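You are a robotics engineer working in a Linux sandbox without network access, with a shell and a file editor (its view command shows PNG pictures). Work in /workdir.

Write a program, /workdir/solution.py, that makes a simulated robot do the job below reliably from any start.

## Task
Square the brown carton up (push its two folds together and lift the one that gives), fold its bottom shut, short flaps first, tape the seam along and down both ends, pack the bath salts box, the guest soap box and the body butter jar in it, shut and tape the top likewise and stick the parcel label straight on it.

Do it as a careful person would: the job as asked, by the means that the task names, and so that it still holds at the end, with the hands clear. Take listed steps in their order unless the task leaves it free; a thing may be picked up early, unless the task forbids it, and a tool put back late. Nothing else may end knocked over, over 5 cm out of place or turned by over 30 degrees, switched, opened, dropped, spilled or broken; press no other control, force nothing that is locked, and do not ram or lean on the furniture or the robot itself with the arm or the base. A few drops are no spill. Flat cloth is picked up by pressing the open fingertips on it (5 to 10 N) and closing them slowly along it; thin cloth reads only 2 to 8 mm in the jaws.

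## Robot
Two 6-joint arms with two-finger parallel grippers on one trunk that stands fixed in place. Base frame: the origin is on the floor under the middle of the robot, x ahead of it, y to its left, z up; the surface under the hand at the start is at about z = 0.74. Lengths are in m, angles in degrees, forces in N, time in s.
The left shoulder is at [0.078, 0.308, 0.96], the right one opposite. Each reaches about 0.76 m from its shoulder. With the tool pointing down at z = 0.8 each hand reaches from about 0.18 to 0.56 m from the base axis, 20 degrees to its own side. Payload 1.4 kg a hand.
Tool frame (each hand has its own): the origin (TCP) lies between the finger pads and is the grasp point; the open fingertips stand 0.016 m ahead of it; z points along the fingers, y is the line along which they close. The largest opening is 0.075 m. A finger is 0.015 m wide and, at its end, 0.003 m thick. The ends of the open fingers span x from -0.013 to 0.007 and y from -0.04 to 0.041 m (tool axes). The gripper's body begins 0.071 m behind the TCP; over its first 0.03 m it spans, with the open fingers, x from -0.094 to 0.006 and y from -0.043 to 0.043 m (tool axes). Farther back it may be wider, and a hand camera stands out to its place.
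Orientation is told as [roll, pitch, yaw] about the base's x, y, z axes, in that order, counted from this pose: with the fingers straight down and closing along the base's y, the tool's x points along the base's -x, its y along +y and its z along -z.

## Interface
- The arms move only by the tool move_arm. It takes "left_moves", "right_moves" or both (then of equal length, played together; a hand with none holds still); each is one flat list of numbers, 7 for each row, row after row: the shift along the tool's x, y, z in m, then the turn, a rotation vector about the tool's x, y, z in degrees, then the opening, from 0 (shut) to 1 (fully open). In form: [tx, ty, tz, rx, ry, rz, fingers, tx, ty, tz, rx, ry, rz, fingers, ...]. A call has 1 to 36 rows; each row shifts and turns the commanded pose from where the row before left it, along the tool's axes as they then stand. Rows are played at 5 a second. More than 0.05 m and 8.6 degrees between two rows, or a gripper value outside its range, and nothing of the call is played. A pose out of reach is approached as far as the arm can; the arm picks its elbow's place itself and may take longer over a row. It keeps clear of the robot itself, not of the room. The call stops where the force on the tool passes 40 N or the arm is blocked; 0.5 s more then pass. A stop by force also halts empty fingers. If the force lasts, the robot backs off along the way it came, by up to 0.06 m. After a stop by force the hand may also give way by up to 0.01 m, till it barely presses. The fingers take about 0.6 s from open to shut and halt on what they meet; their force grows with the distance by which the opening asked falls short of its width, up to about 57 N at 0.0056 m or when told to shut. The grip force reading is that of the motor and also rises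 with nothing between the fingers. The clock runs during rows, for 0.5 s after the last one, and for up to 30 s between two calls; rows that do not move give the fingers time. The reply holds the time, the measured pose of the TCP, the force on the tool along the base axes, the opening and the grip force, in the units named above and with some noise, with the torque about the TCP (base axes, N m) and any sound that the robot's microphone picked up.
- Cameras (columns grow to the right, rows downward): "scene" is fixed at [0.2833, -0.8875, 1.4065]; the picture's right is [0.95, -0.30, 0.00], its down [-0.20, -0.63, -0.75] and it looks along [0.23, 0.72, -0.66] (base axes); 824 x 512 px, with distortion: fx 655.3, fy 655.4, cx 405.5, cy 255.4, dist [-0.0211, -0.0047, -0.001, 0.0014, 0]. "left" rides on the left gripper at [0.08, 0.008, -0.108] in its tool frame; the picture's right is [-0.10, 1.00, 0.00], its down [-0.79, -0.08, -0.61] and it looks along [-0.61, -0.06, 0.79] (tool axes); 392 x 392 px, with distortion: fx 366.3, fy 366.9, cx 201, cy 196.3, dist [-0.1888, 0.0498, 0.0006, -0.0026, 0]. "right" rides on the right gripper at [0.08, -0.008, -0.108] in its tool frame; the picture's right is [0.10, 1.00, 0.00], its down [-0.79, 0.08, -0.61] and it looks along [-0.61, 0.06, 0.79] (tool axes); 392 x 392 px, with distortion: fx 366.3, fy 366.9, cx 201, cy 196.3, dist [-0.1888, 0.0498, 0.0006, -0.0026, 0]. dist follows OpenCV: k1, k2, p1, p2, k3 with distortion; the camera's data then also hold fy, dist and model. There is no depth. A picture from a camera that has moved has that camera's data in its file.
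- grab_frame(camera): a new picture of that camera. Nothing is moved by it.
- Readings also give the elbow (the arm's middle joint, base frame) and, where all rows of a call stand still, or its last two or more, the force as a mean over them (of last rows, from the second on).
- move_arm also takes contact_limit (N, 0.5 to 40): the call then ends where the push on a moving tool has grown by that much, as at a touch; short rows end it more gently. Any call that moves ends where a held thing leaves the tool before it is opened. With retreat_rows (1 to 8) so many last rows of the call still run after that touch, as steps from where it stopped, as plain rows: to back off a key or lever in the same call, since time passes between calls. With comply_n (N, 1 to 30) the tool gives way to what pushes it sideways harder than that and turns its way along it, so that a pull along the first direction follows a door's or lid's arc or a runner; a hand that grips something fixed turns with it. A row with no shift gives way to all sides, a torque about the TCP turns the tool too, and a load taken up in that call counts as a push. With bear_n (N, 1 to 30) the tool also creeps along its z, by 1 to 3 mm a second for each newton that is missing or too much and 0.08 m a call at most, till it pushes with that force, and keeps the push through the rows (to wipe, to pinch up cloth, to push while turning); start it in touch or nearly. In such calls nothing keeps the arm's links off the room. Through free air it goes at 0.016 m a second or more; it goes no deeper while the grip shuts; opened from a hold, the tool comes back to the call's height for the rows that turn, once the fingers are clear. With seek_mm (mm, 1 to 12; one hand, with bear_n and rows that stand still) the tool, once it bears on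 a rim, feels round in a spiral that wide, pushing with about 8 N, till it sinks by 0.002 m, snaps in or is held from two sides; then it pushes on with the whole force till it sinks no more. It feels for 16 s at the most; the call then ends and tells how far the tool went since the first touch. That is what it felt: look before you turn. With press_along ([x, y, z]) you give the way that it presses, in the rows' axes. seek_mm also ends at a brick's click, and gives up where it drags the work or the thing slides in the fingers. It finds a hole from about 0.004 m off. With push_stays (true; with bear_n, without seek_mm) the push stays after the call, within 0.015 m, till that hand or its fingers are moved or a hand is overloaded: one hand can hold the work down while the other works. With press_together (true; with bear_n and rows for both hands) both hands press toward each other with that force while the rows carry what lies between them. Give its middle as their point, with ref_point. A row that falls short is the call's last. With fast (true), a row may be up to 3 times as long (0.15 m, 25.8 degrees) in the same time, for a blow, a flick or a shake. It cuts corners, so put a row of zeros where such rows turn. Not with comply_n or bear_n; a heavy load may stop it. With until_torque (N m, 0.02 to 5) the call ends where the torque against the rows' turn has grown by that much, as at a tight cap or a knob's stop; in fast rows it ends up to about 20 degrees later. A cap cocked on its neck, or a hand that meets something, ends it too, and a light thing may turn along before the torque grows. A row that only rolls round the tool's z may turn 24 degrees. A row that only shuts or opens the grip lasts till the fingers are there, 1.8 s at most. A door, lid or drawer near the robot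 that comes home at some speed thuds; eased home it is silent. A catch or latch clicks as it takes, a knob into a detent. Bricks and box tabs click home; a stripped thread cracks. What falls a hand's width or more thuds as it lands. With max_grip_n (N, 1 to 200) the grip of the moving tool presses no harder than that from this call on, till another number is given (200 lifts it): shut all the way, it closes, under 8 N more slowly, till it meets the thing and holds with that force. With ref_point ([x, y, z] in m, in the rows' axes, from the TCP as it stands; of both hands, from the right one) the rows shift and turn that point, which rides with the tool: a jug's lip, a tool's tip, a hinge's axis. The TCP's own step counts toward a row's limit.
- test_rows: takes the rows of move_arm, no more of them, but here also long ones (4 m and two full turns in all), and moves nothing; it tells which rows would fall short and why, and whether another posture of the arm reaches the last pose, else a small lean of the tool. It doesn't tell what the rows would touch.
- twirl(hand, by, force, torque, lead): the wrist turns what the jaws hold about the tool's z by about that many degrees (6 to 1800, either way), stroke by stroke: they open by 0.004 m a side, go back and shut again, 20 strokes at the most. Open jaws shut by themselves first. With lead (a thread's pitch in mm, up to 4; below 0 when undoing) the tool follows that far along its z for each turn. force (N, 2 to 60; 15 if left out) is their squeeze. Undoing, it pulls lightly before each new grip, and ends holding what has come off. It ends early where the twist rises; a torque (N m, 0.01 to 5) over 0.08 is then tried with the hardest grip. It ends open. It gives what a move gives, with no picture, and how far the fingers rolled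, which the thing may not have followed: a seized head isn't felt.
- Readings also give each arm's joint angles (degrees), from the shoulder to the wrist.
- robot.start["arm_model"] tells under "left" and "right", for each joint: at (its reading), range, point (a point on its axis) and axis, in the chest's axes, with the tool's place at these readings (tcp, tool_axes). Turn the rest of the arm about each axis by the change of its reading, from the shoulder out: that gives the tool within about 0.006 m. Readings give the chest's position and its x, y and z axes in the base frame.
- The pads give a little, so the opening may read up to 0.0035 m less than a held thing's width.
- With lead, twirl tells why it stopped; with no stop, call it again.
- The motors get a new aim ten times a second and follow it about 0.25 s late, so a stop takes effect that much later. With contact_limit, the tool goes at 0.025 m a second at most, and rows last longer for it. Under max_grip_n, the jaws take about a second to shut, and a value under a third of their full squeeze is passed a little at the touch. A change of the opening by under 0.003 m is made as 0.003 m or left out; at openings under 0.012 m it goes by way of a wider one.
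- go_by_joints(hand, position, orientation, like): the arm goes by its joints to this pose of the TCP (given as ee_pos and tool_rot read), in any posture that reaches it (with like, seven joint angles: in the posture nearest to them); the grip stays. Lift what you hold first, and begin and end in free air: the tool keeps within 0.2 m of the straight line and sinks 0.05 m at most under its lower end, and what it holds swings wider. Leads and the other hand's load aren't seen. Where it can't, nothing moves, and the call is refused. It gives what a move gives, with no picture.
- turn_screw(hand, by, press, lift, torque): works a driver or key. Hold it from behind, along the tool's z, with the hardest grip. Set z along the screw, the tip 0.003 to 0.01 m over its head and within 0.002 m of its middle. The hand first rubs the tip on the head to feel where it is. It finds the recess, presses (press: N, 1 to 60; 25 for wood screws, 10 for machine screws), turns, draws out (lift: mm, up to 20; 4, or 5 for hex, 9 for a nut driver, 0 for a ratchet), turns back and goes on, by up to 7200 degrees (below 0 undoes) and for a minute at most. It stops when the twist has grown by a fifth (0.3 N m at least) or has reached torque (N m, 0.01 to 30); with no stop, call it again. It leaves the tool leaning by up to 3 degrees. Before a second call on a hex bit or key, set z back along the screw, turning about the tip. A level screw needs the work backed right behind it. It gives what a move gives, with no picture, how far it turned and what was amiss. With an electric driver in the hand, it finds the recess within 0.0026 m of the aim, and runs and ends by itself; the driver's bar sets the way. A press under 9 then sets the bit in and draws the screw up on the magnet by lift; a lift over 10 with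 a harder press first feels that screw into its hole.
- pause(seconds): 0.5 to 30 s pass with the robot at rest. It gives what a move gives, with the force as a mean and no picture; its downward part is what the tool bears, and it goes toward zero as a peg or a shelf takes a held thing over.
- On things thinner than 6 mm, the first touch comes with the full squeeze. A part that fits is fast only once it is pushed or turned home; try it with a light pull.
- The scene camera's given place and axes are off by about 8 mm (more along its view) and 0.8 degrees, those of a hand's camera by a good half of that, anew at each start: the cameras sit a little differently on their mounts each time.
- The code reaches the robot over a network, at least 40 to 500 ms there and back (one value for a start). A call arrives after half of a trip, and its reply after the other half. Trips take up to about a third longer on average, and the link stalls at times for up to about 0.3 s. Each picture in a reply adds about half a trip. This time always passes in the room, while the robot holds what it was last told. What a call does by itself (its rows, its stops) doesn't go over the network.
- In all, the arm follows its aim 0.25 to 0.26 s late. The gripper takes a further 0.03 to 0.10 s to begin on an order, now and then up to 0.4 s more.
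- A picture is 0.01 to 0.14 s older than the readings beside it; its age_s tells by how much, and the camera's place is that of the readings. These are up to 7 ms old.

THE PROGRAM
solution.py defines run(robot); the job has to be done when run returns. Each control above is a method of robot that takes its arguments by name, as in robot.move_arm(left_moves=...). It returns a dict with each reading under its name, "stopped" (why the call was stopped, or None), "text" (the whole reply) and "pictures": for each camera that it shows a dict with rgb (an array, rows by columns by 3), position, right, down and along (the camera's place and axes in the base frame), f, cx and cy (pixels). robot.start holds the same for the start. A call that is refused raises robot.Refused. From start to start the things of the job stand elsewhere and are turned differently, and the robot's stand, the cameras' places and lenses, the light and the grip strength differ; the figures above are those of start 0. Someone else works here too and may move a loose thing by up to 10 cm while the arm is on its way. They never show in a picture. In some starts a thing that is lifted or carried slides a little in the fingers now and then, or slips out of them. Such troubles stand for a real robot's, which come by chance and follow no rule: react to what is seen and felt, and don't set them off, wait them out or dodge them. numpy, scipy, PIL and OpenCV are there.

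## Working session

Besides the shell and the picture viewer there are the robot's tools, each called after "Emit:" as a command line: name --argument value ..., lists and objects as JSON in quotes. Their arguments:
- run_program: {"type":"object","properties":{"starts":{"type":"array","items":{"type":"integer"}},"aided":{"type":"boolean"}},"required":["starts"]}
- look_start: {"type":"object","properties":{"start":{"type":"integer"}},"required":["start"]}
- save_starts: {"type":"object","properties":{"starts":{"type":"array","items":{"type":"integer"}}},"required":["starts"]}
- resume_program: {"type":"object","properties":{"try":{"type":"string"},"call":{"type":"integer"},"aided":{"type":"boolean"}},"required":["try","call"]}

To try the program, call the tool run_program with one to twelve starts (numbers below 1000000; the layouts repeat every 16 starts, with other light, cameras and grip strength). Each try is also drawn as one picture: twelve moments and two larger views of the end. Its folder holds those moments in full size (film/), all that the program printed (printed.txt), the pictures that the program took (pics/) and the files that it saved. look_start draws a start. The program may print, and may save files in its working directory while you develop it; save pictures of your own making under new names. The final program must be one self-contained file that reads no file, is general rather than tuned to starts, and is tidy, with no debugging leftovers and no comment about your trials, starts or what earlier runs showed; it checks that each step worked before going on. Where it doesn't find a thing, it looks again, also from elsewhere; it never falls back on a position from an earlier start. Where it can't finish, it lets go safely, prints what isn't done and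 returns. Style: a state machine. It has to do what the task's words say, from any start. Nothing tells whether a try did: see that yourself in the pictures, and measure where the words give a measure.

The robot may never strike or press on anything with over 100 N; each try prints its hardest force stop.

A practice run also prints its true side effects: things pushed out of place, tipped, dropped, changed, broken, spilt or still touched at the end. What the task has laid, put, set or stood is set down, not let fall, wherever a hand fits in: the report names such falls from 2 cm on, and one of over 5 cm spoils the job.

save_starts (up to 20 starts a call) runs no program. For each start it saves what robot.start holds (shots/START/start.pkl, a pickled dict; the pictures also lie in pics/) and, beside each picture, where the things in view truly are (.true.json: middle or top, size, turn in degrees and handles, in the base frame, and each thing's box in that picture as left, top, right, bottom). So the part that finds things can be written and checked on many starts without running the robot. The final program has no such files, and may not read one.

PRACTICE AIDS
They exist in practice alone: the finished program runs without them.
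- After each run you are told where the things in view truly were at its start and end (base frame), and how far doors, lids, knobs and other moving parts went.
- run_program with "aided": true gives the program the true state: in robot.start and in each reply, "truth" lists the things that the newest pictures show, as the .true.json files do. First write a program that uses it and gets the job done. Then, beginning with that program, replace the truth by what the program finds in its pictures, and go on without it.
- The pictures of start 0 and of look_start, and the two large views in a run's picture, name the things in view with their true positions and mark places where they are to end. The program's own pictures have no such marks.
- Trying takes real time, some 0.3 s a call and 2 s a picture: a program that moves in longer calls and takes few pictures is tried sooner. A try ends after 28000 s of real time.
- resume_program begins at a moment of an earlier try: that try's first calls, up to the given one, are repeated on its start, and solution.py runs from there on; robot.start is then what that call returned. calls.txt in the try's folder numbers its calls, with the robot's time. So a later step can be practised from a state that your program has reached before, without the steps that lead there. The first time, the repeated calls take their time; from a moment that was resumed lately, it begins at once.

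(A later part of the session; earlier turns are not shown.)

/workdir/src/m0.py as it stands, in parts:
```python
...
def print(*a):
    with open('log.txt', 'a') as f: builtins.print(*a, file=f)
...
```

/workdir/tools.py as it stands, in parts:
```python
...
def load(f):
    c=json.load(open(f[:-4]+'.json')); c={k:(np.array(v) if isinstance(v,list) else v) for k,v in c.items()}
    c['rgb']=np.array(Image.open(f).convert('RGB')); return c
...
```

View /workdir/v/a.png

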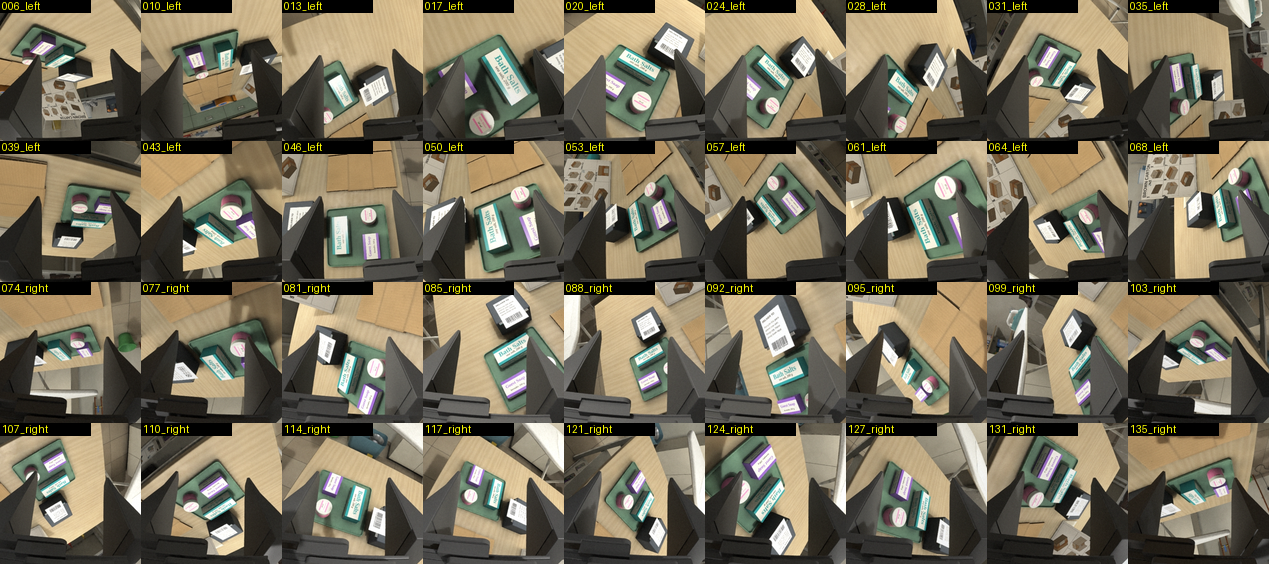

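```bash
cd /workdir && ls && ls p exp src runs | head -150
```

```text
__pycache__
b.sh
crop.py
dry.py
dry1.py
exp
last.sh
lib0.py
lib1.py
mk.sh
mont.py
p
pics
runs
shots
solution.py
src
start0
tools.py
v
exp:
br.py
br2.py
cal.py
cr.py
cross.py
e1.py
e2.py
e3.py
e4.py
f1.py
flip.py
fold.py
g1.py
g2.py
g3.py
g4.py
gun.py
ik1.py
ik2.py
lay.py
over.py
q1.py
q2.py
q3.py
s1.py
s2.py
s3.py
s4.py
s5.py
s6.py
s7.py
sp1.py
spin.py
sq.py
t1.py
t2.py
t3.py
t4.py
t5.py
t6.py
tp1.py
tp2.py
tp3.py
tp4.py
tp5.py
turn.py
x1.py
x2.py

p:
a_geometry.py
b_kinematics.py
c_motion.py
dev.py

runs:
002_start5
003_start5
004_start5
005_start0
006_start8
007_start8
008_start8
009_start8
010_start8
011_start8
012_start8
013_start8
014_start8
015_start8
016_start8
017_start8
018_start8
019_start8
020_start8
021_start5
022_start5
023_start5
024_start5
025_start15
026_start5
027_start15
028_start8
029_start8
030_start8
031_start8
032_start8
033_start5
034_start5
035_start5
036_start5
037_start5
038_start5
039_start5
040_start5
041_start5
042_start5
043_start5
044_start5
045_start5
046_start5
047_start5
048_start5
049_start5
050_start5
051_start5
052_start5
053_start5
054_start5
055_start5
056_start5
057_start5
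058_start5
059_start5
060_start5
061_start5
062_start5
063_start5
064_start5
065_start5
066_start5
067_start5
068_start5
069_start21
069_start3
069_start40
069_start5
069_start8

src:
base0.py
c0.py
k0.py
m0.py
```

```bash
cd /workdir && cat p/a_geometry.py p/b_kinematics.py
```

```text
import math

import cv2
import numpy as np
from scipy.optimize import least_squares
from scipy.spatial.transform import Rotation

# ---------------------------------------------------------------- geometry

UP = np.array([0.0, 0.0, 1.0])
DOWN = np.diag([-1.0, 1.0, -1.0])
TABLE = 0.74


def sind(a):
    return math.sin(math.radians(a))


def cosd(a):
    return math.cos(math.radians(a))


def norm(v):
    return float(np.linalg.norm(v))


def unit(v):
    return np.asarray(v, float) / norm(v)


def cross(a, b):
    return np.array([a[1] * b[2] - a[2] * b[1], a[2] * b[0] - a[0] * b[2], a[0] * b[1] - a[1] * b[0]], float)


def heading(a):
    return np.array([cosd(a), sind(a), 0.0])


def bearing(v):
    return math.degrees(math.atan2(v[1], v[0]))


def wrap(a, period=360):
    return (a + period / 2) % period - period / 2


def rot(v):
    return cv2.Rodrigues(np.radians(np.asarray(v, float)))[0]


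def rotvec(R):
    return np.degrees(Rotation.from_matrix(R).as_rotvec())


def aim(z, y=None, x=None):
    """Tool axes from the fingers' direction and either the closing line or the camera's side."""
    z = unit(z)
    y = cross(z, x) if y is None else np.asarray(y, float)
    y = unit(y - z * (z @ y))
    return np.column_stack([cross(y, z), y, z])


class Box:
    def __init__(self, centre, axes, half):
        self.centre, self.half = np.asarray(centre, float), np.asarray(half, float)
        self.axes = rot(axes * UP) if np.isscalar(axes) else axes

    def distance(self, points):
        d = np.abs((points - self.centre) @ self.axes) - self.half
        return np.sqrt((np.maximum(d, 0) ** 2).sum(-1)) + np.minimum(d.max(-1), 0)


# ---------------------------------------------------------------- the arms' shape and reach

LEFT, RIGHT = 1, -1
UPPER_ARM, FOREARM, FOREARM_BEND, WRIST = 0.264, 0.2522, 13.76, 0.074
TCP_FROM_WRIST = np.array([0.044, 0.0, 0.1663])
JOINT_LOW = np.array([-148.0, -88, 26, -88, 2, -118])
JOINT_HIGH = np.array([173.0, 118, 175, 88, 178, 118])
TIP = np.array([0.0, 0.0, 0.016])
PLATFORM = Box([0, 0, 0.8], 0, [0.18, 0.44, 0.095])
FOREARM_BALLS = 6


def arm_base(side):
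    return np.array([0.06, 0.3 * side, 0.96])


def inverse(side, p, R):
    """The six joint angles for a tool pose; beyond reach they run past their limits."""
    w = p - R @ TCP_FROM_WRIST - arm_base(side)
    azimuth = math.atan2(w[1], w[0])
    out = np.array([math.cos(azimuth), math.sin(azimuth), 0])
    lateral = np.array([-out[1], out[0], 0])
    z = R[:, 2]
    pitch = math.atan2(z @ out, z[2]) % math.tau
    swing = math.degrees(math.asin(min(max(z @ lateral, -1), 1)))
    r, h = w @ out - 0.02 - WRIST * math.sin(pitch), w[2] - WRIST * math.cos(pitch)
    c = (r * r + h * h - UPPER_ARM ** 2 - FOREARM ** 2) / (2 * UPPER_ARM * FOREARM)
    beyond, c = max(c - 0.98, 0), min(max(c, -1), 0.98)
    bend = math.acos(c)
    shoulder = math.degrees(math.atan2(r, h) - math.atan2(FOREARM * math.sin(bend), UPPER_ARM + FOREARM * c))
    y0 = unit(lateral - z * (z @ lateral))
    roll = math.degrees(math.atan2(R[:, 0] @ y0, R[:, 0] @ cross(y0, z)))
    return np.array([-side * math.degrees(azimuth), shoulder, math.degrees(bend) + FOREARM_BEND - 200 * beyond,
                     math.degrees(pitch - bend) - shoulder - FOREARM_BEND, 90 + side * swing, -side * roll])


def forward(side, joints):
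    """Tool places, tool axes, and elbow, wrist pitch, wrist yaw and wrist motor places for rows of joint angles."""
    q = np.radians(np.atleast_2d(joints)).T[..., None]
    azimuth, pitch, swing, roll = -side * q[0], q[1] + q[2] + q[3], side * (q[4] - math.pi / 2), -side * q[5]
    out = np.hstack([np.cos(azimuth), np.sin(azimuth), 0 * azimuth])
    lateral = np.hstack([-np.sin(azimuth), np.cos(azimuth), 0 * azimuth])

    def link(a):
        return out * np.sin(a) + UP * np.cos(a)

    elbow = arm_base(side) + 0.02 * out + UPPER_ARM * link(q[1])
    wrist = elbow + FOREARM * link(q[1] + q[2] - math.radians(FOREARM_BEND))
    along, behind = link(pitch), link(pitch + math.pi / 2)
    z = np.cos(swing) * along + np.sin(swing) * lateral
    y0 = np.cos(swing) * lateral - np.sin(swing) * along
    R = np.stack([np.cos(roll) * behind + np.sin(roll) * y0, np.cos(roll) * y0 - np.sin(roll) * behind, z], -1)
    yaw_axis = wrist + WRIST * along
    return yaw_axis + R @ TCP_FROM_WRIST, R, (elbow, wrist, yaw_axis, yaw_axis - 0.058 * behind)


def slack(joints):
    return np.minimum(joints - JOINT_LOW, JOINT_HIGH - joints)


def hand_balls(opening, tips=True):
    """Rows of (x, y, z, radius) in tool axes that outline the hand."""
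    gap = 0.0375 * opening
    slices = ((0.016, 0.003, -0.008), (-0.005, 0.010, -0.027), (-0.03, 0.019, -0.05), (-0.055, 0.028, -0.07))
    balls = [(x, s * (gap + thick), z, 0) for z, thick, back in slices[0 if tips else 2:]
             for s in (-1, 1) for x in (0.006, back)]
    balls += [(-0.094, s * (gap + 0.012), -0.056, 0) for s in (-1, 1)]
    balls += [(x, y, z, 0) for x in (0.006, -0.044, -0.094) for y in (-0.045, 0, 0.045) for z in (-0.06, -0.09)]
    balls += [(-0.044, 0, -0.12, 0.032), (-0.044, 0, -0.16, 0.032)]
    balls += [(0.025, 0, -0.12, 0.005), (0.055, 0, -0.12, 0.005), (0.093, 0, -0.124, 0.02)]
    return np.array(balls)


def arm_balls(side, joints, hand):
    """Centres and radii of balls along the forearm, the wrist and the hand, for rows of joint angles."""
    p, R, (elbow, wrist, yaw_axis, motor) = forward(side, joints)
    shares = np.linspace(0, 1, FOREARM_BALLS)[:, None]
    limbs = [elbow[:, None] + shares * (wrist - elbow)[:, None], np.stack([(wrist + yaw_axis) / 2, yaw_axis, motor], 1)]
    centres = np.concatenate(limbs + [p[:, None] + hand[:, :3] @ R.transpose(0, 2, 1)], 1)
    return centres, np.concatenate([[0.035] * FOREARM_BALLS, [0.04, 0.04, 0.035], hand[:, 3]])


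def clearance(side, joints, hand, boxes, other=None):
    """Each ball's distance from the table, the boxes and the other arm's balls."""
    centres, radii = arm_balls(side, joints, hand)
    d = np.min([centres[..., 2] - TABLE] + [box.distance(centres) for box in (PLATFORM, *boxes)], 0)
    if other is not None:
        theirs, their_radii = other[0][0], other[1]
        squared = (centres ** 2).sum(-1)[..., None] + (theirs ** 2).sum(-1) - 2 * centres @ theirs.T
        forearm = (np.arange(len(radii)) < FOREARM_BALLS)[:, None] | (np.arange(len(theirs)) < FOREARM_BALLS)
        d = np.minimum(d, (np.sqrt(np.maximum(squared, 0)) - their_radii - np.where(forearm, 0.045, 0.015)).min(-1))
    return d - radii


def fit_pose(side, point, wish, offset=TIP, opening=0.0, boxes=(), other=None, weight=1.0, gap=0.012, start=None,
             hand=None):
    """The pose nearest to the wished axes that has the hand's point `offset` at `point`, in reach and clear."""
    hand = hand_balls(opening, tips=False) if hand is None else hand

    def cost(x):
        R = wish @ rot(x)
        joints = inverse(side, point - R @ offset, R)
        room = clearance(side, joints, hand, boxes, other)[0]
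        return np.concatenate([0.1 * x * weight, 2 * np.maximum(4 - slack(joints), 0), 500 * np.maximum(gap - room, 0)])

    first = np.zeros(3) if start is None else rotvec(wish.T @ start)
    R = wish @ rot(least_squares(cost, first, x_scale=10, max_nfev=40, ftol=1e-3).x)
    return point - R @ offset, R, opening


def plan_route(side, start, goal, hand, boxes, other):
    """Joint way points from start to goal that keep clear, and by how much they fail to."""
    shares = np.linspace(0, 1, 9)[1:, None]
    ends = clearance(side, np.array([start, goal]), hand, boxes, other)
    end_places = arm_balls(side, np.array([start, goal]), hand)[0]

    def judge(vias):
        knots = np.concatenate([np.tile(start, (len(vias), 1, 1)), vias, np.tile(goal, (len(vias), 1, 1))], 1)
        legs = np.diff(knots, axis=1)
        joints = (knots[:, :-1, None] + shares * legs[:, :, None]).reshape(-1, 6)
        places = arm_balls(side, joints, hand)[0]
        need = np.minimum(0.035, (ends[:, None] + 0.3 * np.linalg.norm(places - end_places[:, None], axis=-1)).min(0))
        room = clearance(side, joints, hand, boxes, other)
        lack = np.maximum(need - room, 0).max(1).reshape(len(vias), -1)
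        hit = np.maximum(np.minimum(need - 0.01, 0.008) - room, 0).max(1).reshape(len(vias), -1)
        length = np.linalg.norm(legs * [2, 2, 1.5, 1, 1, 0.6], axis=-1).sum(1)
        return length + 2000 * lack.sum(1) + 20000 * hit.sum(1), hit.max(1), lack.max(1)

    best = (start + np.array([[1 / 3], [2 / 3]]) * (goal - start))[None]
    scores = judge(best)
    if scores[2][0] > 0.003:
        random = np.random.default_rng(0)
        for spread in (35, 30, 20, 14, 9, 6, 4):
            noise = random.normal(size=(40, 2, 6)) + random.normal(size=(40, 1, 6))
            tries = best[random.integers(len(best), size=40)] + noise * spread * [0.4, 0.5, 0.6, 0.7, 0.6, 0.6]
            tries = np.concatenate([best, np.clip(tries, JOINT_LOW + 3, JOINT_HIGH - 3)])
            scores = judge(tries)
            order = np.argsort(scores[0])[:4]
            best, scores = tries[order], [s[order] for s in scores]
    return [*best[0], goal], scores[1][0]
```

```bash
cd /workdir && cat p/c_motion.py p/dev.py mk.sh dry1.py exp/cal.py
```

```text
# ---------------------------------------------------------------- moving

class Trouble(Exception):
    """A step did not go as it should."""


def axes_from_reading(angles):
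    return Rotation.from_euler('xyz', angles, degrees=True).as_matrix() @ DOWN


class Arm:
    def __init__(self, side, reply):
        self.side, self.name = side, 'left' if side == LEFT else 'right'
        self.load = np.zeros((0, 4))
        self.read(reply)
        self.opening = min(self.width / 0.075, 1.0)
        self.restart()

    def read(self, reply):
        self.reading = np.array(reply[self.name + '_ee_pos']), axes_from_reading(reply[self.name + '_tool_rot'])
        self.force, self.torque = (np.array(reply[self.name + key]) for key in ('_wrist_force', '_torque'))
        self.width = reply[self.name + '_gripper_width']
        self.joints = inverse(self.side, *self.reading)
        self.p, self.R = self.reading

    def restart(self):
        self.command = self.reading
        self.goal = (self.p, self.R, self.opening)

    def command_for(self, p, R):
        return p, R

    def shape(self, opening=None):
        return np.vstack([hand_balls(self.opening if opening is None else opening), self.load])

    def balls(self, pose=None):
        p, R, opening = pose or (self.p, self.R, self.opening)
        return arm_balls(self.side, inverse(self.side, p, R), self.shape(opening))

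    def tip(self, offset=TIP):
        return self.p + self.R @ offset


class Hands:
    def __init__(self, robot):
        self.robot = robot
        self.left, self.right = Arm(LEFT, robot.start), Arm(RIGHT, robot.start)
        self.heard = ''

    def other(self, arm):
        return self.right if arm is self.left else self.left

    def take(self, reply):
        for arm in (self.left, self.right):
            if arm.name + '_ee_pos' in reply:
                arm.read(reply)
        self.heard += ' '.join(line for line in reply['text'].split('\n') if 'heard' in line)
        return reply

    def wait(self, seconds):
        self.take(self.robot.pause(seconds=seconds))

    def move(self, left=None, right=None, step=0.04, turn=7.5, **options):
        """Straight lines through way points (place, axes, opening); None keeps a part, and both hands keep pace."""
        ways = {arm: way if isinstance(way, list) else [way]
                for arm, way in ((self.left, left), (self.right, right)) if way is not None}
        poses = {arm: [arm.goal] for arm in ways}
        for points in zip(*ways.values()):
            legs = []
            for arm, point in zip(ways, points):
                last = poses[arm][-1]
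                p, R, opening = (old if new is None else new for old, new in zip(last, (*point, None, None)))
                legs.append((last, p - last[0], rotvec(last[1].T @ R), opening))
            count = max(1, *(math.ceil(max(norm(shift) / step, norm(spin) / turn)) for _, shift, spin, _ in legs))
            for arm, (last, shift, spin, opening) in zip(ways, legs):
                poses[arm] += [(last[0] + shift * i / count, last[1] @ rot(spin * i / count), opening)
                               for i in range(1, count + 1)]
        for first in range(1, len(poses[arm]), 30):
            self.play({arm: poses[arm][first:first + 30] for arm in ways}, options)

    def play(self, poses, options):
        moves = {}
        for arm, rows in poses.items():
            moves[arm.name + '_moves'] = flat = []
            for p, R, opening in rows:
                (p0, R0), (p1, R1) = arm.command, arm.command_for(p, R)
                shift, spin = R0.T @ (p1 - p0), rotvec(R0.T @ R1)
                shift, spin = shift / max(1, norm(shift) / 0.0495), spin / max(1, norm(spin) / 8.5)
                flat += [float(x) for x in (*shift, *spin, opening)]
                arm.command, arm.goal, arm.opening = (p0 + R0 @ shift, R0 @ rot(spin)), (p, R, opening), opening
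        reply = self.take(self.robot.move_arm(**moves, **options))
        if reply['stopped'] or 'out of reach' in reply['text']:
            for arm in poses:
                arm.restart()
            raise Trouble(reply['stopped'] or 'a pose was out of reach')

    def go(self, arm, way, **options):
        self.move(**{arm.name: way}, **options)

    def route(self, arm, pose, boxes):
        """Way points to the pose through free air."""
        p, R, opening = pose
        joints = inverse(arm.side, *arm.goal[:2])
        knots, hit = plan_route(arm.side, joints, inverse(arm.side, p, R), arm.shape(max(opening, arm.opening)), boxes,
                                self.other(arm).balls())
        if hit > 0.008:
            raise Trouble('no clear way for the ' + arm.name + ' arm')
        places, axes, _ = forward(arm.side, np.vstack([np.linspace(a, b, 40) for a, b in zip([joints, *knots], knots)]))
        way, last = [], 0
        for i in range(1, len(places) - 1):
            if norm(places[i + 1] - places[last]) > 0.04 or (axes[i + 1] * axes[last]).sum() < 1 + 2 * cosd(7.5):
                way.append((places[i], axes[i], opening))
                last = i
        return way + [pose]

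    def travel(self, arm, pose, boxes, then=()):
        self.go(arm, self.route(arm, pose, boxes) + list(then))


import pickle, builtins, time
np.set_printoptions(precision=4, suppress=True, linewidth=200)
def I(a): return '('+','.join(str(int(round(x))) for x in a)+')'
def log(*a):
    with open('log.txt','a') as f: builtins.print(*a,file=f)
class Spy:
    """dev wrapper: counts and records the calls"""
    def __init__(s,robot):
        s.robot=robot; s.Refused=robot.Refused; s.start=robot.start; s.n=0; s.truth={}; s.hands=None; s.state=None; s.t=0; s.note(s.start,'start',{})
    def note(s,r,name,kw):
        for t in r.get('truth') or []: s.truth[t['name']]=t
        s.t=r.get('time',s.t)
        d={k:v for k,v in r.items() if k not in('pictures','arm_model')}
        d['pictures']={c:{k:v for k,v in p.items() if k!='rgb'} for c,p in (r.get('pictures') or {}).items()}
        if s.hands: d['cmd']={a.name:(a.command,a.goal) for a in (s.hands.left,s.hands.right)}
        pickle.dump(dict(d,n=s.n,call=name,kw=kw),open('obs.pkl','ab'))
        return r
    def __getattr__(s,name):
        def call(**kw):
            s.n+=1; r=s.note(getattr(s.robot,name)(**kw),name,kw)
            if name=='move_arm' and s.hands:
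                extra=[l for l in r['text'].split('\n') if not l.startswith(('time','left_','right_','chest','left joints','right joints','stops so far'))]
                out=[]
                for a in (s.hands.left,s.hands.right):
                    if a.name+'_moves' in kw:
                        p=np.array(r[a.name+'_ee_pos']); out.append(f"{a.name[0].upper()} p{I(p*1000)} e{I((p-a.command[0])*1000)} f{I(r[a.name+'_wrist_force'])} w{r[a.name+'_gripper_width']*1000:.0f}")
                log(f'#{s.n} t{r["time"]:.0f}',*out,' | '.join(extra)[:260])
            return r
        return call
    def mark(s,name,state):
        pickle.dump(dict(n=s.n,truth=s.truth,state=state),open(f'mark_{name}.pkl','wb')); log('MARK',name,s.n)
    def carton(s):
        T=s.truth; c=T.get('brown carton')
        if not c: return
        out=[f"{''.join(w[0] for w in n.split()[2:])}={t['now']:.0f}" for n,t in T.items() if n.startswith('brown carton ') and 'now' in t and abs(t['now'])>2.5]
        k=T.get('brown carton back wall',c)
        log('   carton',I((np.array(c['centre'])+k['centre'])*500),c.get('yaw'),c.get('tilt'),' '.join(sorted(out)))
#!/bin/bash
# mk.sh [-m mark.pkl] extra files : dev build of solution.py from p/[a-z]_*.py
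cd /workdir; H="MARK=None"
if [ "$1" = -m ]; then H="MARK='$(python3 -c "print(open('$2','rb').read().hex())")'"; shift; shift; fi
cat p/[a-z]_*.py p/dev.py > lib1.py
(cat lib1.py; echo "$H"; cat "$@") > solution.py; python3 -m py_compile solution.py
#!/usr/bin/env python3
"""dry run of solution.py against a perfect robot with frozen truth"""
import runpy,pickle,os,sys,numpy as np,json
os.makedirs('/tmp/dry',exist_ok=True); os.chdir('/tmp/dry'); open('log.txt','w'); open('obs.pkl','w')
G=runpy.run_path('/workdir/solution.py'); S=int(sys.argv[1]) if len(sys.argv)>1 else 5
class Rb:
    class Refused(Exception): pass
    def __init__(s):
        s.start=pickle.load(open(f'/workdir/shots/{S}/start.pkl','rb')); s.t=0
        s.P={h:[np.array(s.start[h+'_ee_pos']),G['axes_from_reading'](s.start[h+'_tool_rot'])] for h in('left','right')}
        s.start['truth']=[t for c in ('left','right','scene') for t in json.load(open(f'/workdir/shots/{S}/pics/000_{c}.true.json'))['things']]
    def r(s):
        r=dict(s.start,text='',time=round(s.t,1),stopped=None)
        for h,(p,R) in s.P.items(): r[h+'_ee_pos']=p; r[h+'_tool_rot']=G['Rotation'].from_matrix(R@G['DOWN']).as_euler('xyz',degrees=True)
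        return r
    def move_arm(s,left_moves=None,right_moves=None,**k):
        for h,m,sd in(('left',left_moves,1),('right',right_moves,-1)):
            if m:
                worst=99
                for row in np.reshape(m,(-1,7)):
                    p,R=s.P[h]; s.P[h]=[p+R@row[:3],R@G['rot'](row[3:6])]; worst=min(worst,G['slack'](G['inverse'](sd,*s.P[h])).min())
                if worst<0.5: G['log']('  !! slack',h,round(worst))
        s.t+=len(left_moves or right_moves)/35+0.8
        return s.r()
    def grab_frame(s,camera): return s.r()
    def pause(s,seconds): s.t+=seconds; return s.r()
R=Rb()
try: G['run'](R)
finally:
    L=open('log.txt').read().split('\n')
    for i,l in enumerate(L):
        if '!!' in l or 'trouble' in l: print(l,'| before',next((x[:5] for x in L[i:] if x.startswith(('#','MARK'))),''))
    print('sim time',round(R.t))
def cam_mount(s):
    al=unit([-0.61,-0.06*s,0.79]); ri=unit([-0.10*s,1,0]); ri=unit(ri-al*(al@ri))
    return np.array([0.08,0.008*s,-0.108]),np.column_stack([ri,cross(al,ri),al])
def run(robot):
    spy=Spy(robot); h=spy.hands=Hands(spy); T=spy.truth
    for cam in ('scene',): spy.grab_frame(camera=cam)
    lab=np.array(T['parcel label']['centre']); tray=np.mean([T[k]['centre'] for k in ('bath salts box','guest soap box')],0)
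    boxes=[Box([0.55,0,0.76],0,[0.3,0.9,0.07]),Box([tray[0]+0.36,-0.25,0.85],0,[0.15,0.3,0.17])]
    rg=np.random.default_rng(1)
    for arm in (h.left,h.right):
        s=arm.side; o=h.other(arm); h.travel(o,(np.array([0.28,o.side*0.5,1.0]),rot(o.side*30*UP)@DOWN,1.0),boxes)
        Q=rg.uniform([-40,-10,35,-80,20,-110],[70,75,140,85,160,110],(200000,6)); p,R,_=forward(s,Q); c,C=cam_mount(s)
        eye=p+R@c; d=(tray*0.7+lab*0.3)-eye; dist=np.linalg.norm(d,axis=1); look=np.einsum('nij,ni->nj',R@C,d)/dist[:,None]
        ok=(abs(look[:,0])<.15)&(look[:,1]>-.05)&(look[:,1]<.2)&(look[:,2]>0)&(dist>.27)&(dist<.55)&(p[:,2]<1.15)&(R[:,2,2]<0.1)
        Q=Q[ok]; Q=Q[clearance(s,Q,hand_balls(1),boxes,o.balls()).min(1)>0.04]
        pick=[Q[0]]
        for _ in range(17): pick.append(Q[np.min([np.linalg.norm((Q-k)*[1.5,2,1.5,1,1,.6],axis=1) for k in pick],0).argmax()])
        q=arm.joints
        while pick:
            q=pick.pop(int(np.argmin([norm(k-q) for k in pick]))); p,R,_=forward(s,q)
            try: h.travel(arm,(p[0],R[0],1.0),boxes)
            except Trouble as e: log('trouble',e); continue
            h.wait(0.5); spy.grab_frame(camera=arm.name)
```

```bash
cd /workdir && cat tools.py && python3 - <<'E'
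import pickle
def stream(f):
    out=[]
    with open(f,'rb') as h:
        while True:
            try: out.append(pickle.load(h))
            except EOFError: return out
O=stream('runs/069_start5/obs.pkl')
print(len(O))
for o in O[:8]:
    print(o['n'],o['call'],list(o.keys()))
o=[o for o in O if o['call']=='grab_frame'][3]
print(o['pictures'])
for t in o['truth']: print(t)
print(o['text'])
E
```

```text
from lib0 import *
import json,glob,os,pickle
from PIL import Image, ImageDraw
def load(f):
    c=json.load(open(f[:-4]+'.json')); c={k:(np.array(v) if isinstance(v,list) else v) for k,v in c.items()}
    c['rgb']=np.array(Image.open(f).convert('RGB')); return c
def proj(c,P):
    d=np.asarray(P,float)-c['position']; z=d@c['along']; x=d@c['right']/z; y=d@c['down']/z
    k1,k2,p1,p2,k3=c['dist']; r2=x*x+y*y; s=1+k1*r2+k2*r2*r2
    return np.stack([c['cx']+c['f']*(x*s+2*p1*x*y+p2*(r2+2*x*x)), c['cy']+c['fy']*(y*s+p1*(r2+2*y*y)+2*p2*x*y)],-1)
def rect(c,o,u,v,ur,vr,res=0.0004,grid=0.02):
    a=np.arange(ur[0],ur[1],res); b=np.arange(vr[0],vr[1],res)
    P=np.asarray(o)+a[None,:,None]*np.asarray(u)+b[:,None,None]*np.asarray(v)
    m=proj(c,P).astype(np.float32); im=cv2.remap(c['rgb'],m[...,0],m[...,1],cv2.INTER_CUBIC)
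    if grid:
        for t in np.arange(math.ceil(ur[0]/grid),ur[1]/grid):
            x=int((t*grid-ur[0])/res); im[::4,min(x,im.shape[1]-1)]=(255,255,0) if t else (255,0,0); cv2.putText(im,f'{t*grid*100:.0f}',(x+2,12),0,0.4,(0,255,255))
        for t in np.arange(math.ceil(vr[0]/grid),vr[1]/grid):
            y=int((t*grid-vr[0])/res); im[min(y,im.shape[0]-1),::4]=(255,255,0) if t else (255,0,0); cv2.putText(im,f'{t*grid*100:.0f}',(2,y-2),0,0.4,(0,255,255))
    return im
def save(im,f='v/a.png'): Image.fromarray(im).save(f)
def tri(obs):
    cams=[(load(f),np.array(p,float)) for f,p in obs]
    r=least_squares(lambda P:np.concatenate([proj(c,P)-p for c,p in cams]),[0.3,0,0.8]); return r.x,np.abs(r.fun).max()
112
0 start ['stopped', 'text', 'time', 'left_ee_pos', 'left_tool_rot', 'left_wrist_force', 'left_torque', 'left_gripper_width', 'left_grip_force', 'left_joint angles', 'left_elbow', 'right_ee_pos', 'right_tool_rot', 'right_wrist_force', 'right_torque', 'right_gripper_width', 'right_grip_force', 'right_joint angles', 'right_elbow', 'chest position', 'chest axes', 'truth', 'pictures', 'n', 'call', 'kw']
1 grab_frame ['stopped', 'text', 'taken', 'truth', 'pictures', 'cmd', 'n', 'call', 'kw']
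2 move_arm ['stopped', 'text', 'time', 'left_ee_pos', 'left_tool_rot', 'left_wrist_force', 'left_torque', 'left_gripper_width', 'left_grip_force', 'left_joint angles', 'left_elbow', 'right_ee_pos', 'right_tool_rot', 'right_wrist_force', 'right_torque', 'right_gripper_width', 'right_grip_force', 'right_joint angles', 'right_elbow', "right joints allow a turn about the tool's z of", 'chest position', 'chest axes', 'truth', 'pictures', 'cmd', 'n', 'call', 'kw']
3 move_arm ['stopped', 'text', 'time', 'left_ee_pos', 'left_tool_rot', 'left_wrist_force', 'left_torque', 'left_gripper_width', 'left_grip_force', 'left_joint angles', 'left_elbow', 'right_ee_pos', 'right_tool_rot', 'right_wrist_force', 'right_torque', 'right_gripper_width', 'right_grip_force', 'right_joint angles', 'right_elbow', "left joints allow a turn about the tool's z of", 'chest position', 'chest axes', 'truth', 'pictures', 'cmd', 'n', 'call', 'kw']
4 pause ['stopped', 'text', 'time', 'left_ee_pos', 'left_tool_rot', 'left_wrist_force', 'left_mean force', 'left_torque', 'left_gripper_width', 'left_grip_force', 'left_joint angles', 'left_elbow', 'right_ee_pos', 'right_tool_rot', 'right_wrist_force', 'right_mean force', 'right_torque', 'right_gripper_width', 'right_grip_force', 'right_joint angles', 'right_elbow', 'chest position', 'chest axes', 'truth', 'pictures', 'cmd', 'n', 'call', 'kw']
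5 grab_frame ['stopped', 'text', 'taken', 'truth', 'pictures', 'cmd', 'n', 'call', 'kw']
6 move_arm ['stopped', 'text', 'time', 'left_ee_pos', 'left_tool_rot', 'left_wrist_force', 'left_torque', 'left_gripper_width', 'left_grip_force', 'left_joint angles', 'left_elbow', 'right_ee_pos', 'right_tool_rot', 'right_wrist_force', 'right_torque', 'right_gripper_width', 'right_grip_force', 'right_joint angles', 'right_elbow', "left joints allow a turn about the tool's z of", 'chest position', 'chest axes', 'truth', 'pictures', 'cmd', 'n', 'call', 'kw']
7 pause ['stopped', 'text', 'time', 'left_ee_pos', 'left_tool_rot', 'left_wrist_force', 'left_mean force', 'left_torque', 'left_gripper_width', 'left_grip_force', 'left_joint angles', 'left_elbow', 'right_ee_pos', 'right_tool_rot', 'right_wrist_force', 'right_mean force', 'right_torque', 'right_gripper_width', 'right_grip_force', 'right_joint angles', 'right_elbow', 'chest position', 'chest axes', 'truth', 'pictures', 'cmd', 'n', 'call', 'kw']
{'left': {'position': array([0.483 , 0.3036, 1.2219]), 'right': array([ 0.853 , -0.3477,  0.3893]), 'down': array([-0.4272, -0.8935,  0.1382]), 'along': array([ 0.2998, -0.2842, -0.9107]), 'f': 366.3, 'cx': 201.0, 'cy': 196.3, 'fy': 366.9, 'dist': array([-0.1888,  0.0498,  0.0006, -0.0026,  0.    ]), 'model': 'radial', 'age_s': 0.024}}
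{'name': 'brown carton', 'centre': [0.511, -0.173, 0.742], 'size': [0.24, 0.101, 0.004], 'yaw': -94.0, 'tilt': 0, 'foot_top_z': [0.74, 0.743]}
{'name': 'bath salts box', 'centre': [0.54, 0.1, 0.763], 'size': [0.12, 0.052, 0.038], 'yaw': -90.0, 'tilt': 0, 'foot_top_z': [0.744, 0.782]}
{'name': 'brown carton inside', 'top': [0.466, -0.17, 0.828], 'size': [0.228, 0.158], 'yaw': -94.0}
{'name': 'guest soap box', 'centre': [0.445, 0.142, 0.759], 'size': [0.078, 0.05, 0.03], 'yaw': -90.0, 'tilt': 0, 'foot_top_z': [0.744, 0.774]}
{'name': 'body butter jar', 'centre': [0.445, 0.045, 0.764], 'size': [0.05, 0.05, 0.04], 'yaw': -90.0, 'tilt': 0, 'foot_top_z': [0.744, 0.784]}
{'name': 'parcel label', 'centre': [0.684, 0.07, 0.815], 'size': [0.076, 0.114, 0.0], 'yaw': -90.0, 'tilt': 0, 'foot_top_z': [0.814, 0.816]}
{'name': 'brown carton right bottom flap', 'centre': [0.408, -0.371, 0.745], 'handles': [[0.375, -0.342, 0.744]], 'moves': 'turns', 'axis': [0.07, 1.0, -0.03], 'pivot': [0.451, -0.374, 0.745], 'now': -0.0, 'shut_open': [90.0, 0.0]}
{'name': 'brown carton back bottom flap', 'centre': [0.406, -0.336, 0.752], 'handles': [[0.369, -0.373, 0.752]], 'moves': 'turns', 'axis': [-0.07, -1.0, 0.0], 'pivot': [0.449, -0.339, 0.752], 'now': 0.0, 'shut_open': [90.0, 0.0]}
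{'name': 'brown carton right wall', 'centre': [0.497, -0.377, 0.745], 'moves': 'turns', 'axis': [-1.0, 0.07, 0.0], 'pivot': [0.503, -0.292, 0.743], 'now': 2.0, 'shut_open': [90.0, 0.0]}
{'name': 'brown carton back wall', 'centre': [0.5, -0.342, 0.752], 'moves': 'turns', 'axis': [-1.0, 0.07, 0.0], 'pivot': [0.492, -0.462, 0.75], 'now': 178.0, 'shut_open': [90.0, 0.0]}
{'name': 'blue tape gun', 'centre': [0.541, -0.57, 0.769], 'size': [0.307, 0.125, 0.058], 'yaw': 0.0, 'tilt': 0, 'foot_top_z': [0.74, 0.798], 'handles': [[0.447, -0.587, 0.769]]}
{'name': 'toiletries tray', 'centre': [0.49, 0.1, 0.745], 'size': [0.2, 0.21, 0.011], 'yaw': -90.0, 'tilt': 0, 'foot_top_z': [0.74, 0.751]}
{'name': 'label feeder', 'centre': [0.71, 0.07, 0.777], 'size': [0.12, 0.118, 0.075], 'yaw': -90.0, 'tilt': 0, 'foot_top_z': [0.74, 0.815]}
{'name': 'brown carton right top flap', 'centre': [0.587, -0.383, 0.745], 'handles': [[0.622, -0.386, 0.745]], 'moves': 'turns', 'axis': [-0.07, -1.0, 0.03], 'pivot': [0.544, -0.38, 0.745], 'now': -0.0, 'shut_open': [90.0, 0.0]}
{'name': 'brown carton back top flap', 'centre': [0.593, -0.348, 0.752], 'handles': [[0.628, -0.351, 0.752]], 'moves': 'turns', 'axis': [0.07, 1.0, 0.0], 'pivot': [0.55, -0.346, 0.752], 'now': 0.0, 'shut_open': [90.0, 0.0]}
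taken
```

```bash
cd /workdir && nproc && free -g && python3 -c "
import cv2,scipy,numpy; print(cv2.__version__,scipy.__version__,numpy.__version__)
try:
    import torch; print(torch.__version__)
except Exception as e: print(e)
try:
    import sklearn; print(sklearn.__version__)
except Exception as e: print(e)
try:
    import mujoco; print(mujoco.__version__)
except Exception as e: print(e)
"; du -sh runs; df -h . | tail -1
```

```text
2
               total        used        free      shared  buff/cache   available
Mem:               3           0           3           0           0           3
Swap:              0           0           0
4.12.0 1.16.1 2.3.5
No module named 'torch'
No module named 'sklearn'
3.10.0
800M	runs
/dev/vda        252G  2.3G   79G   3% /
```

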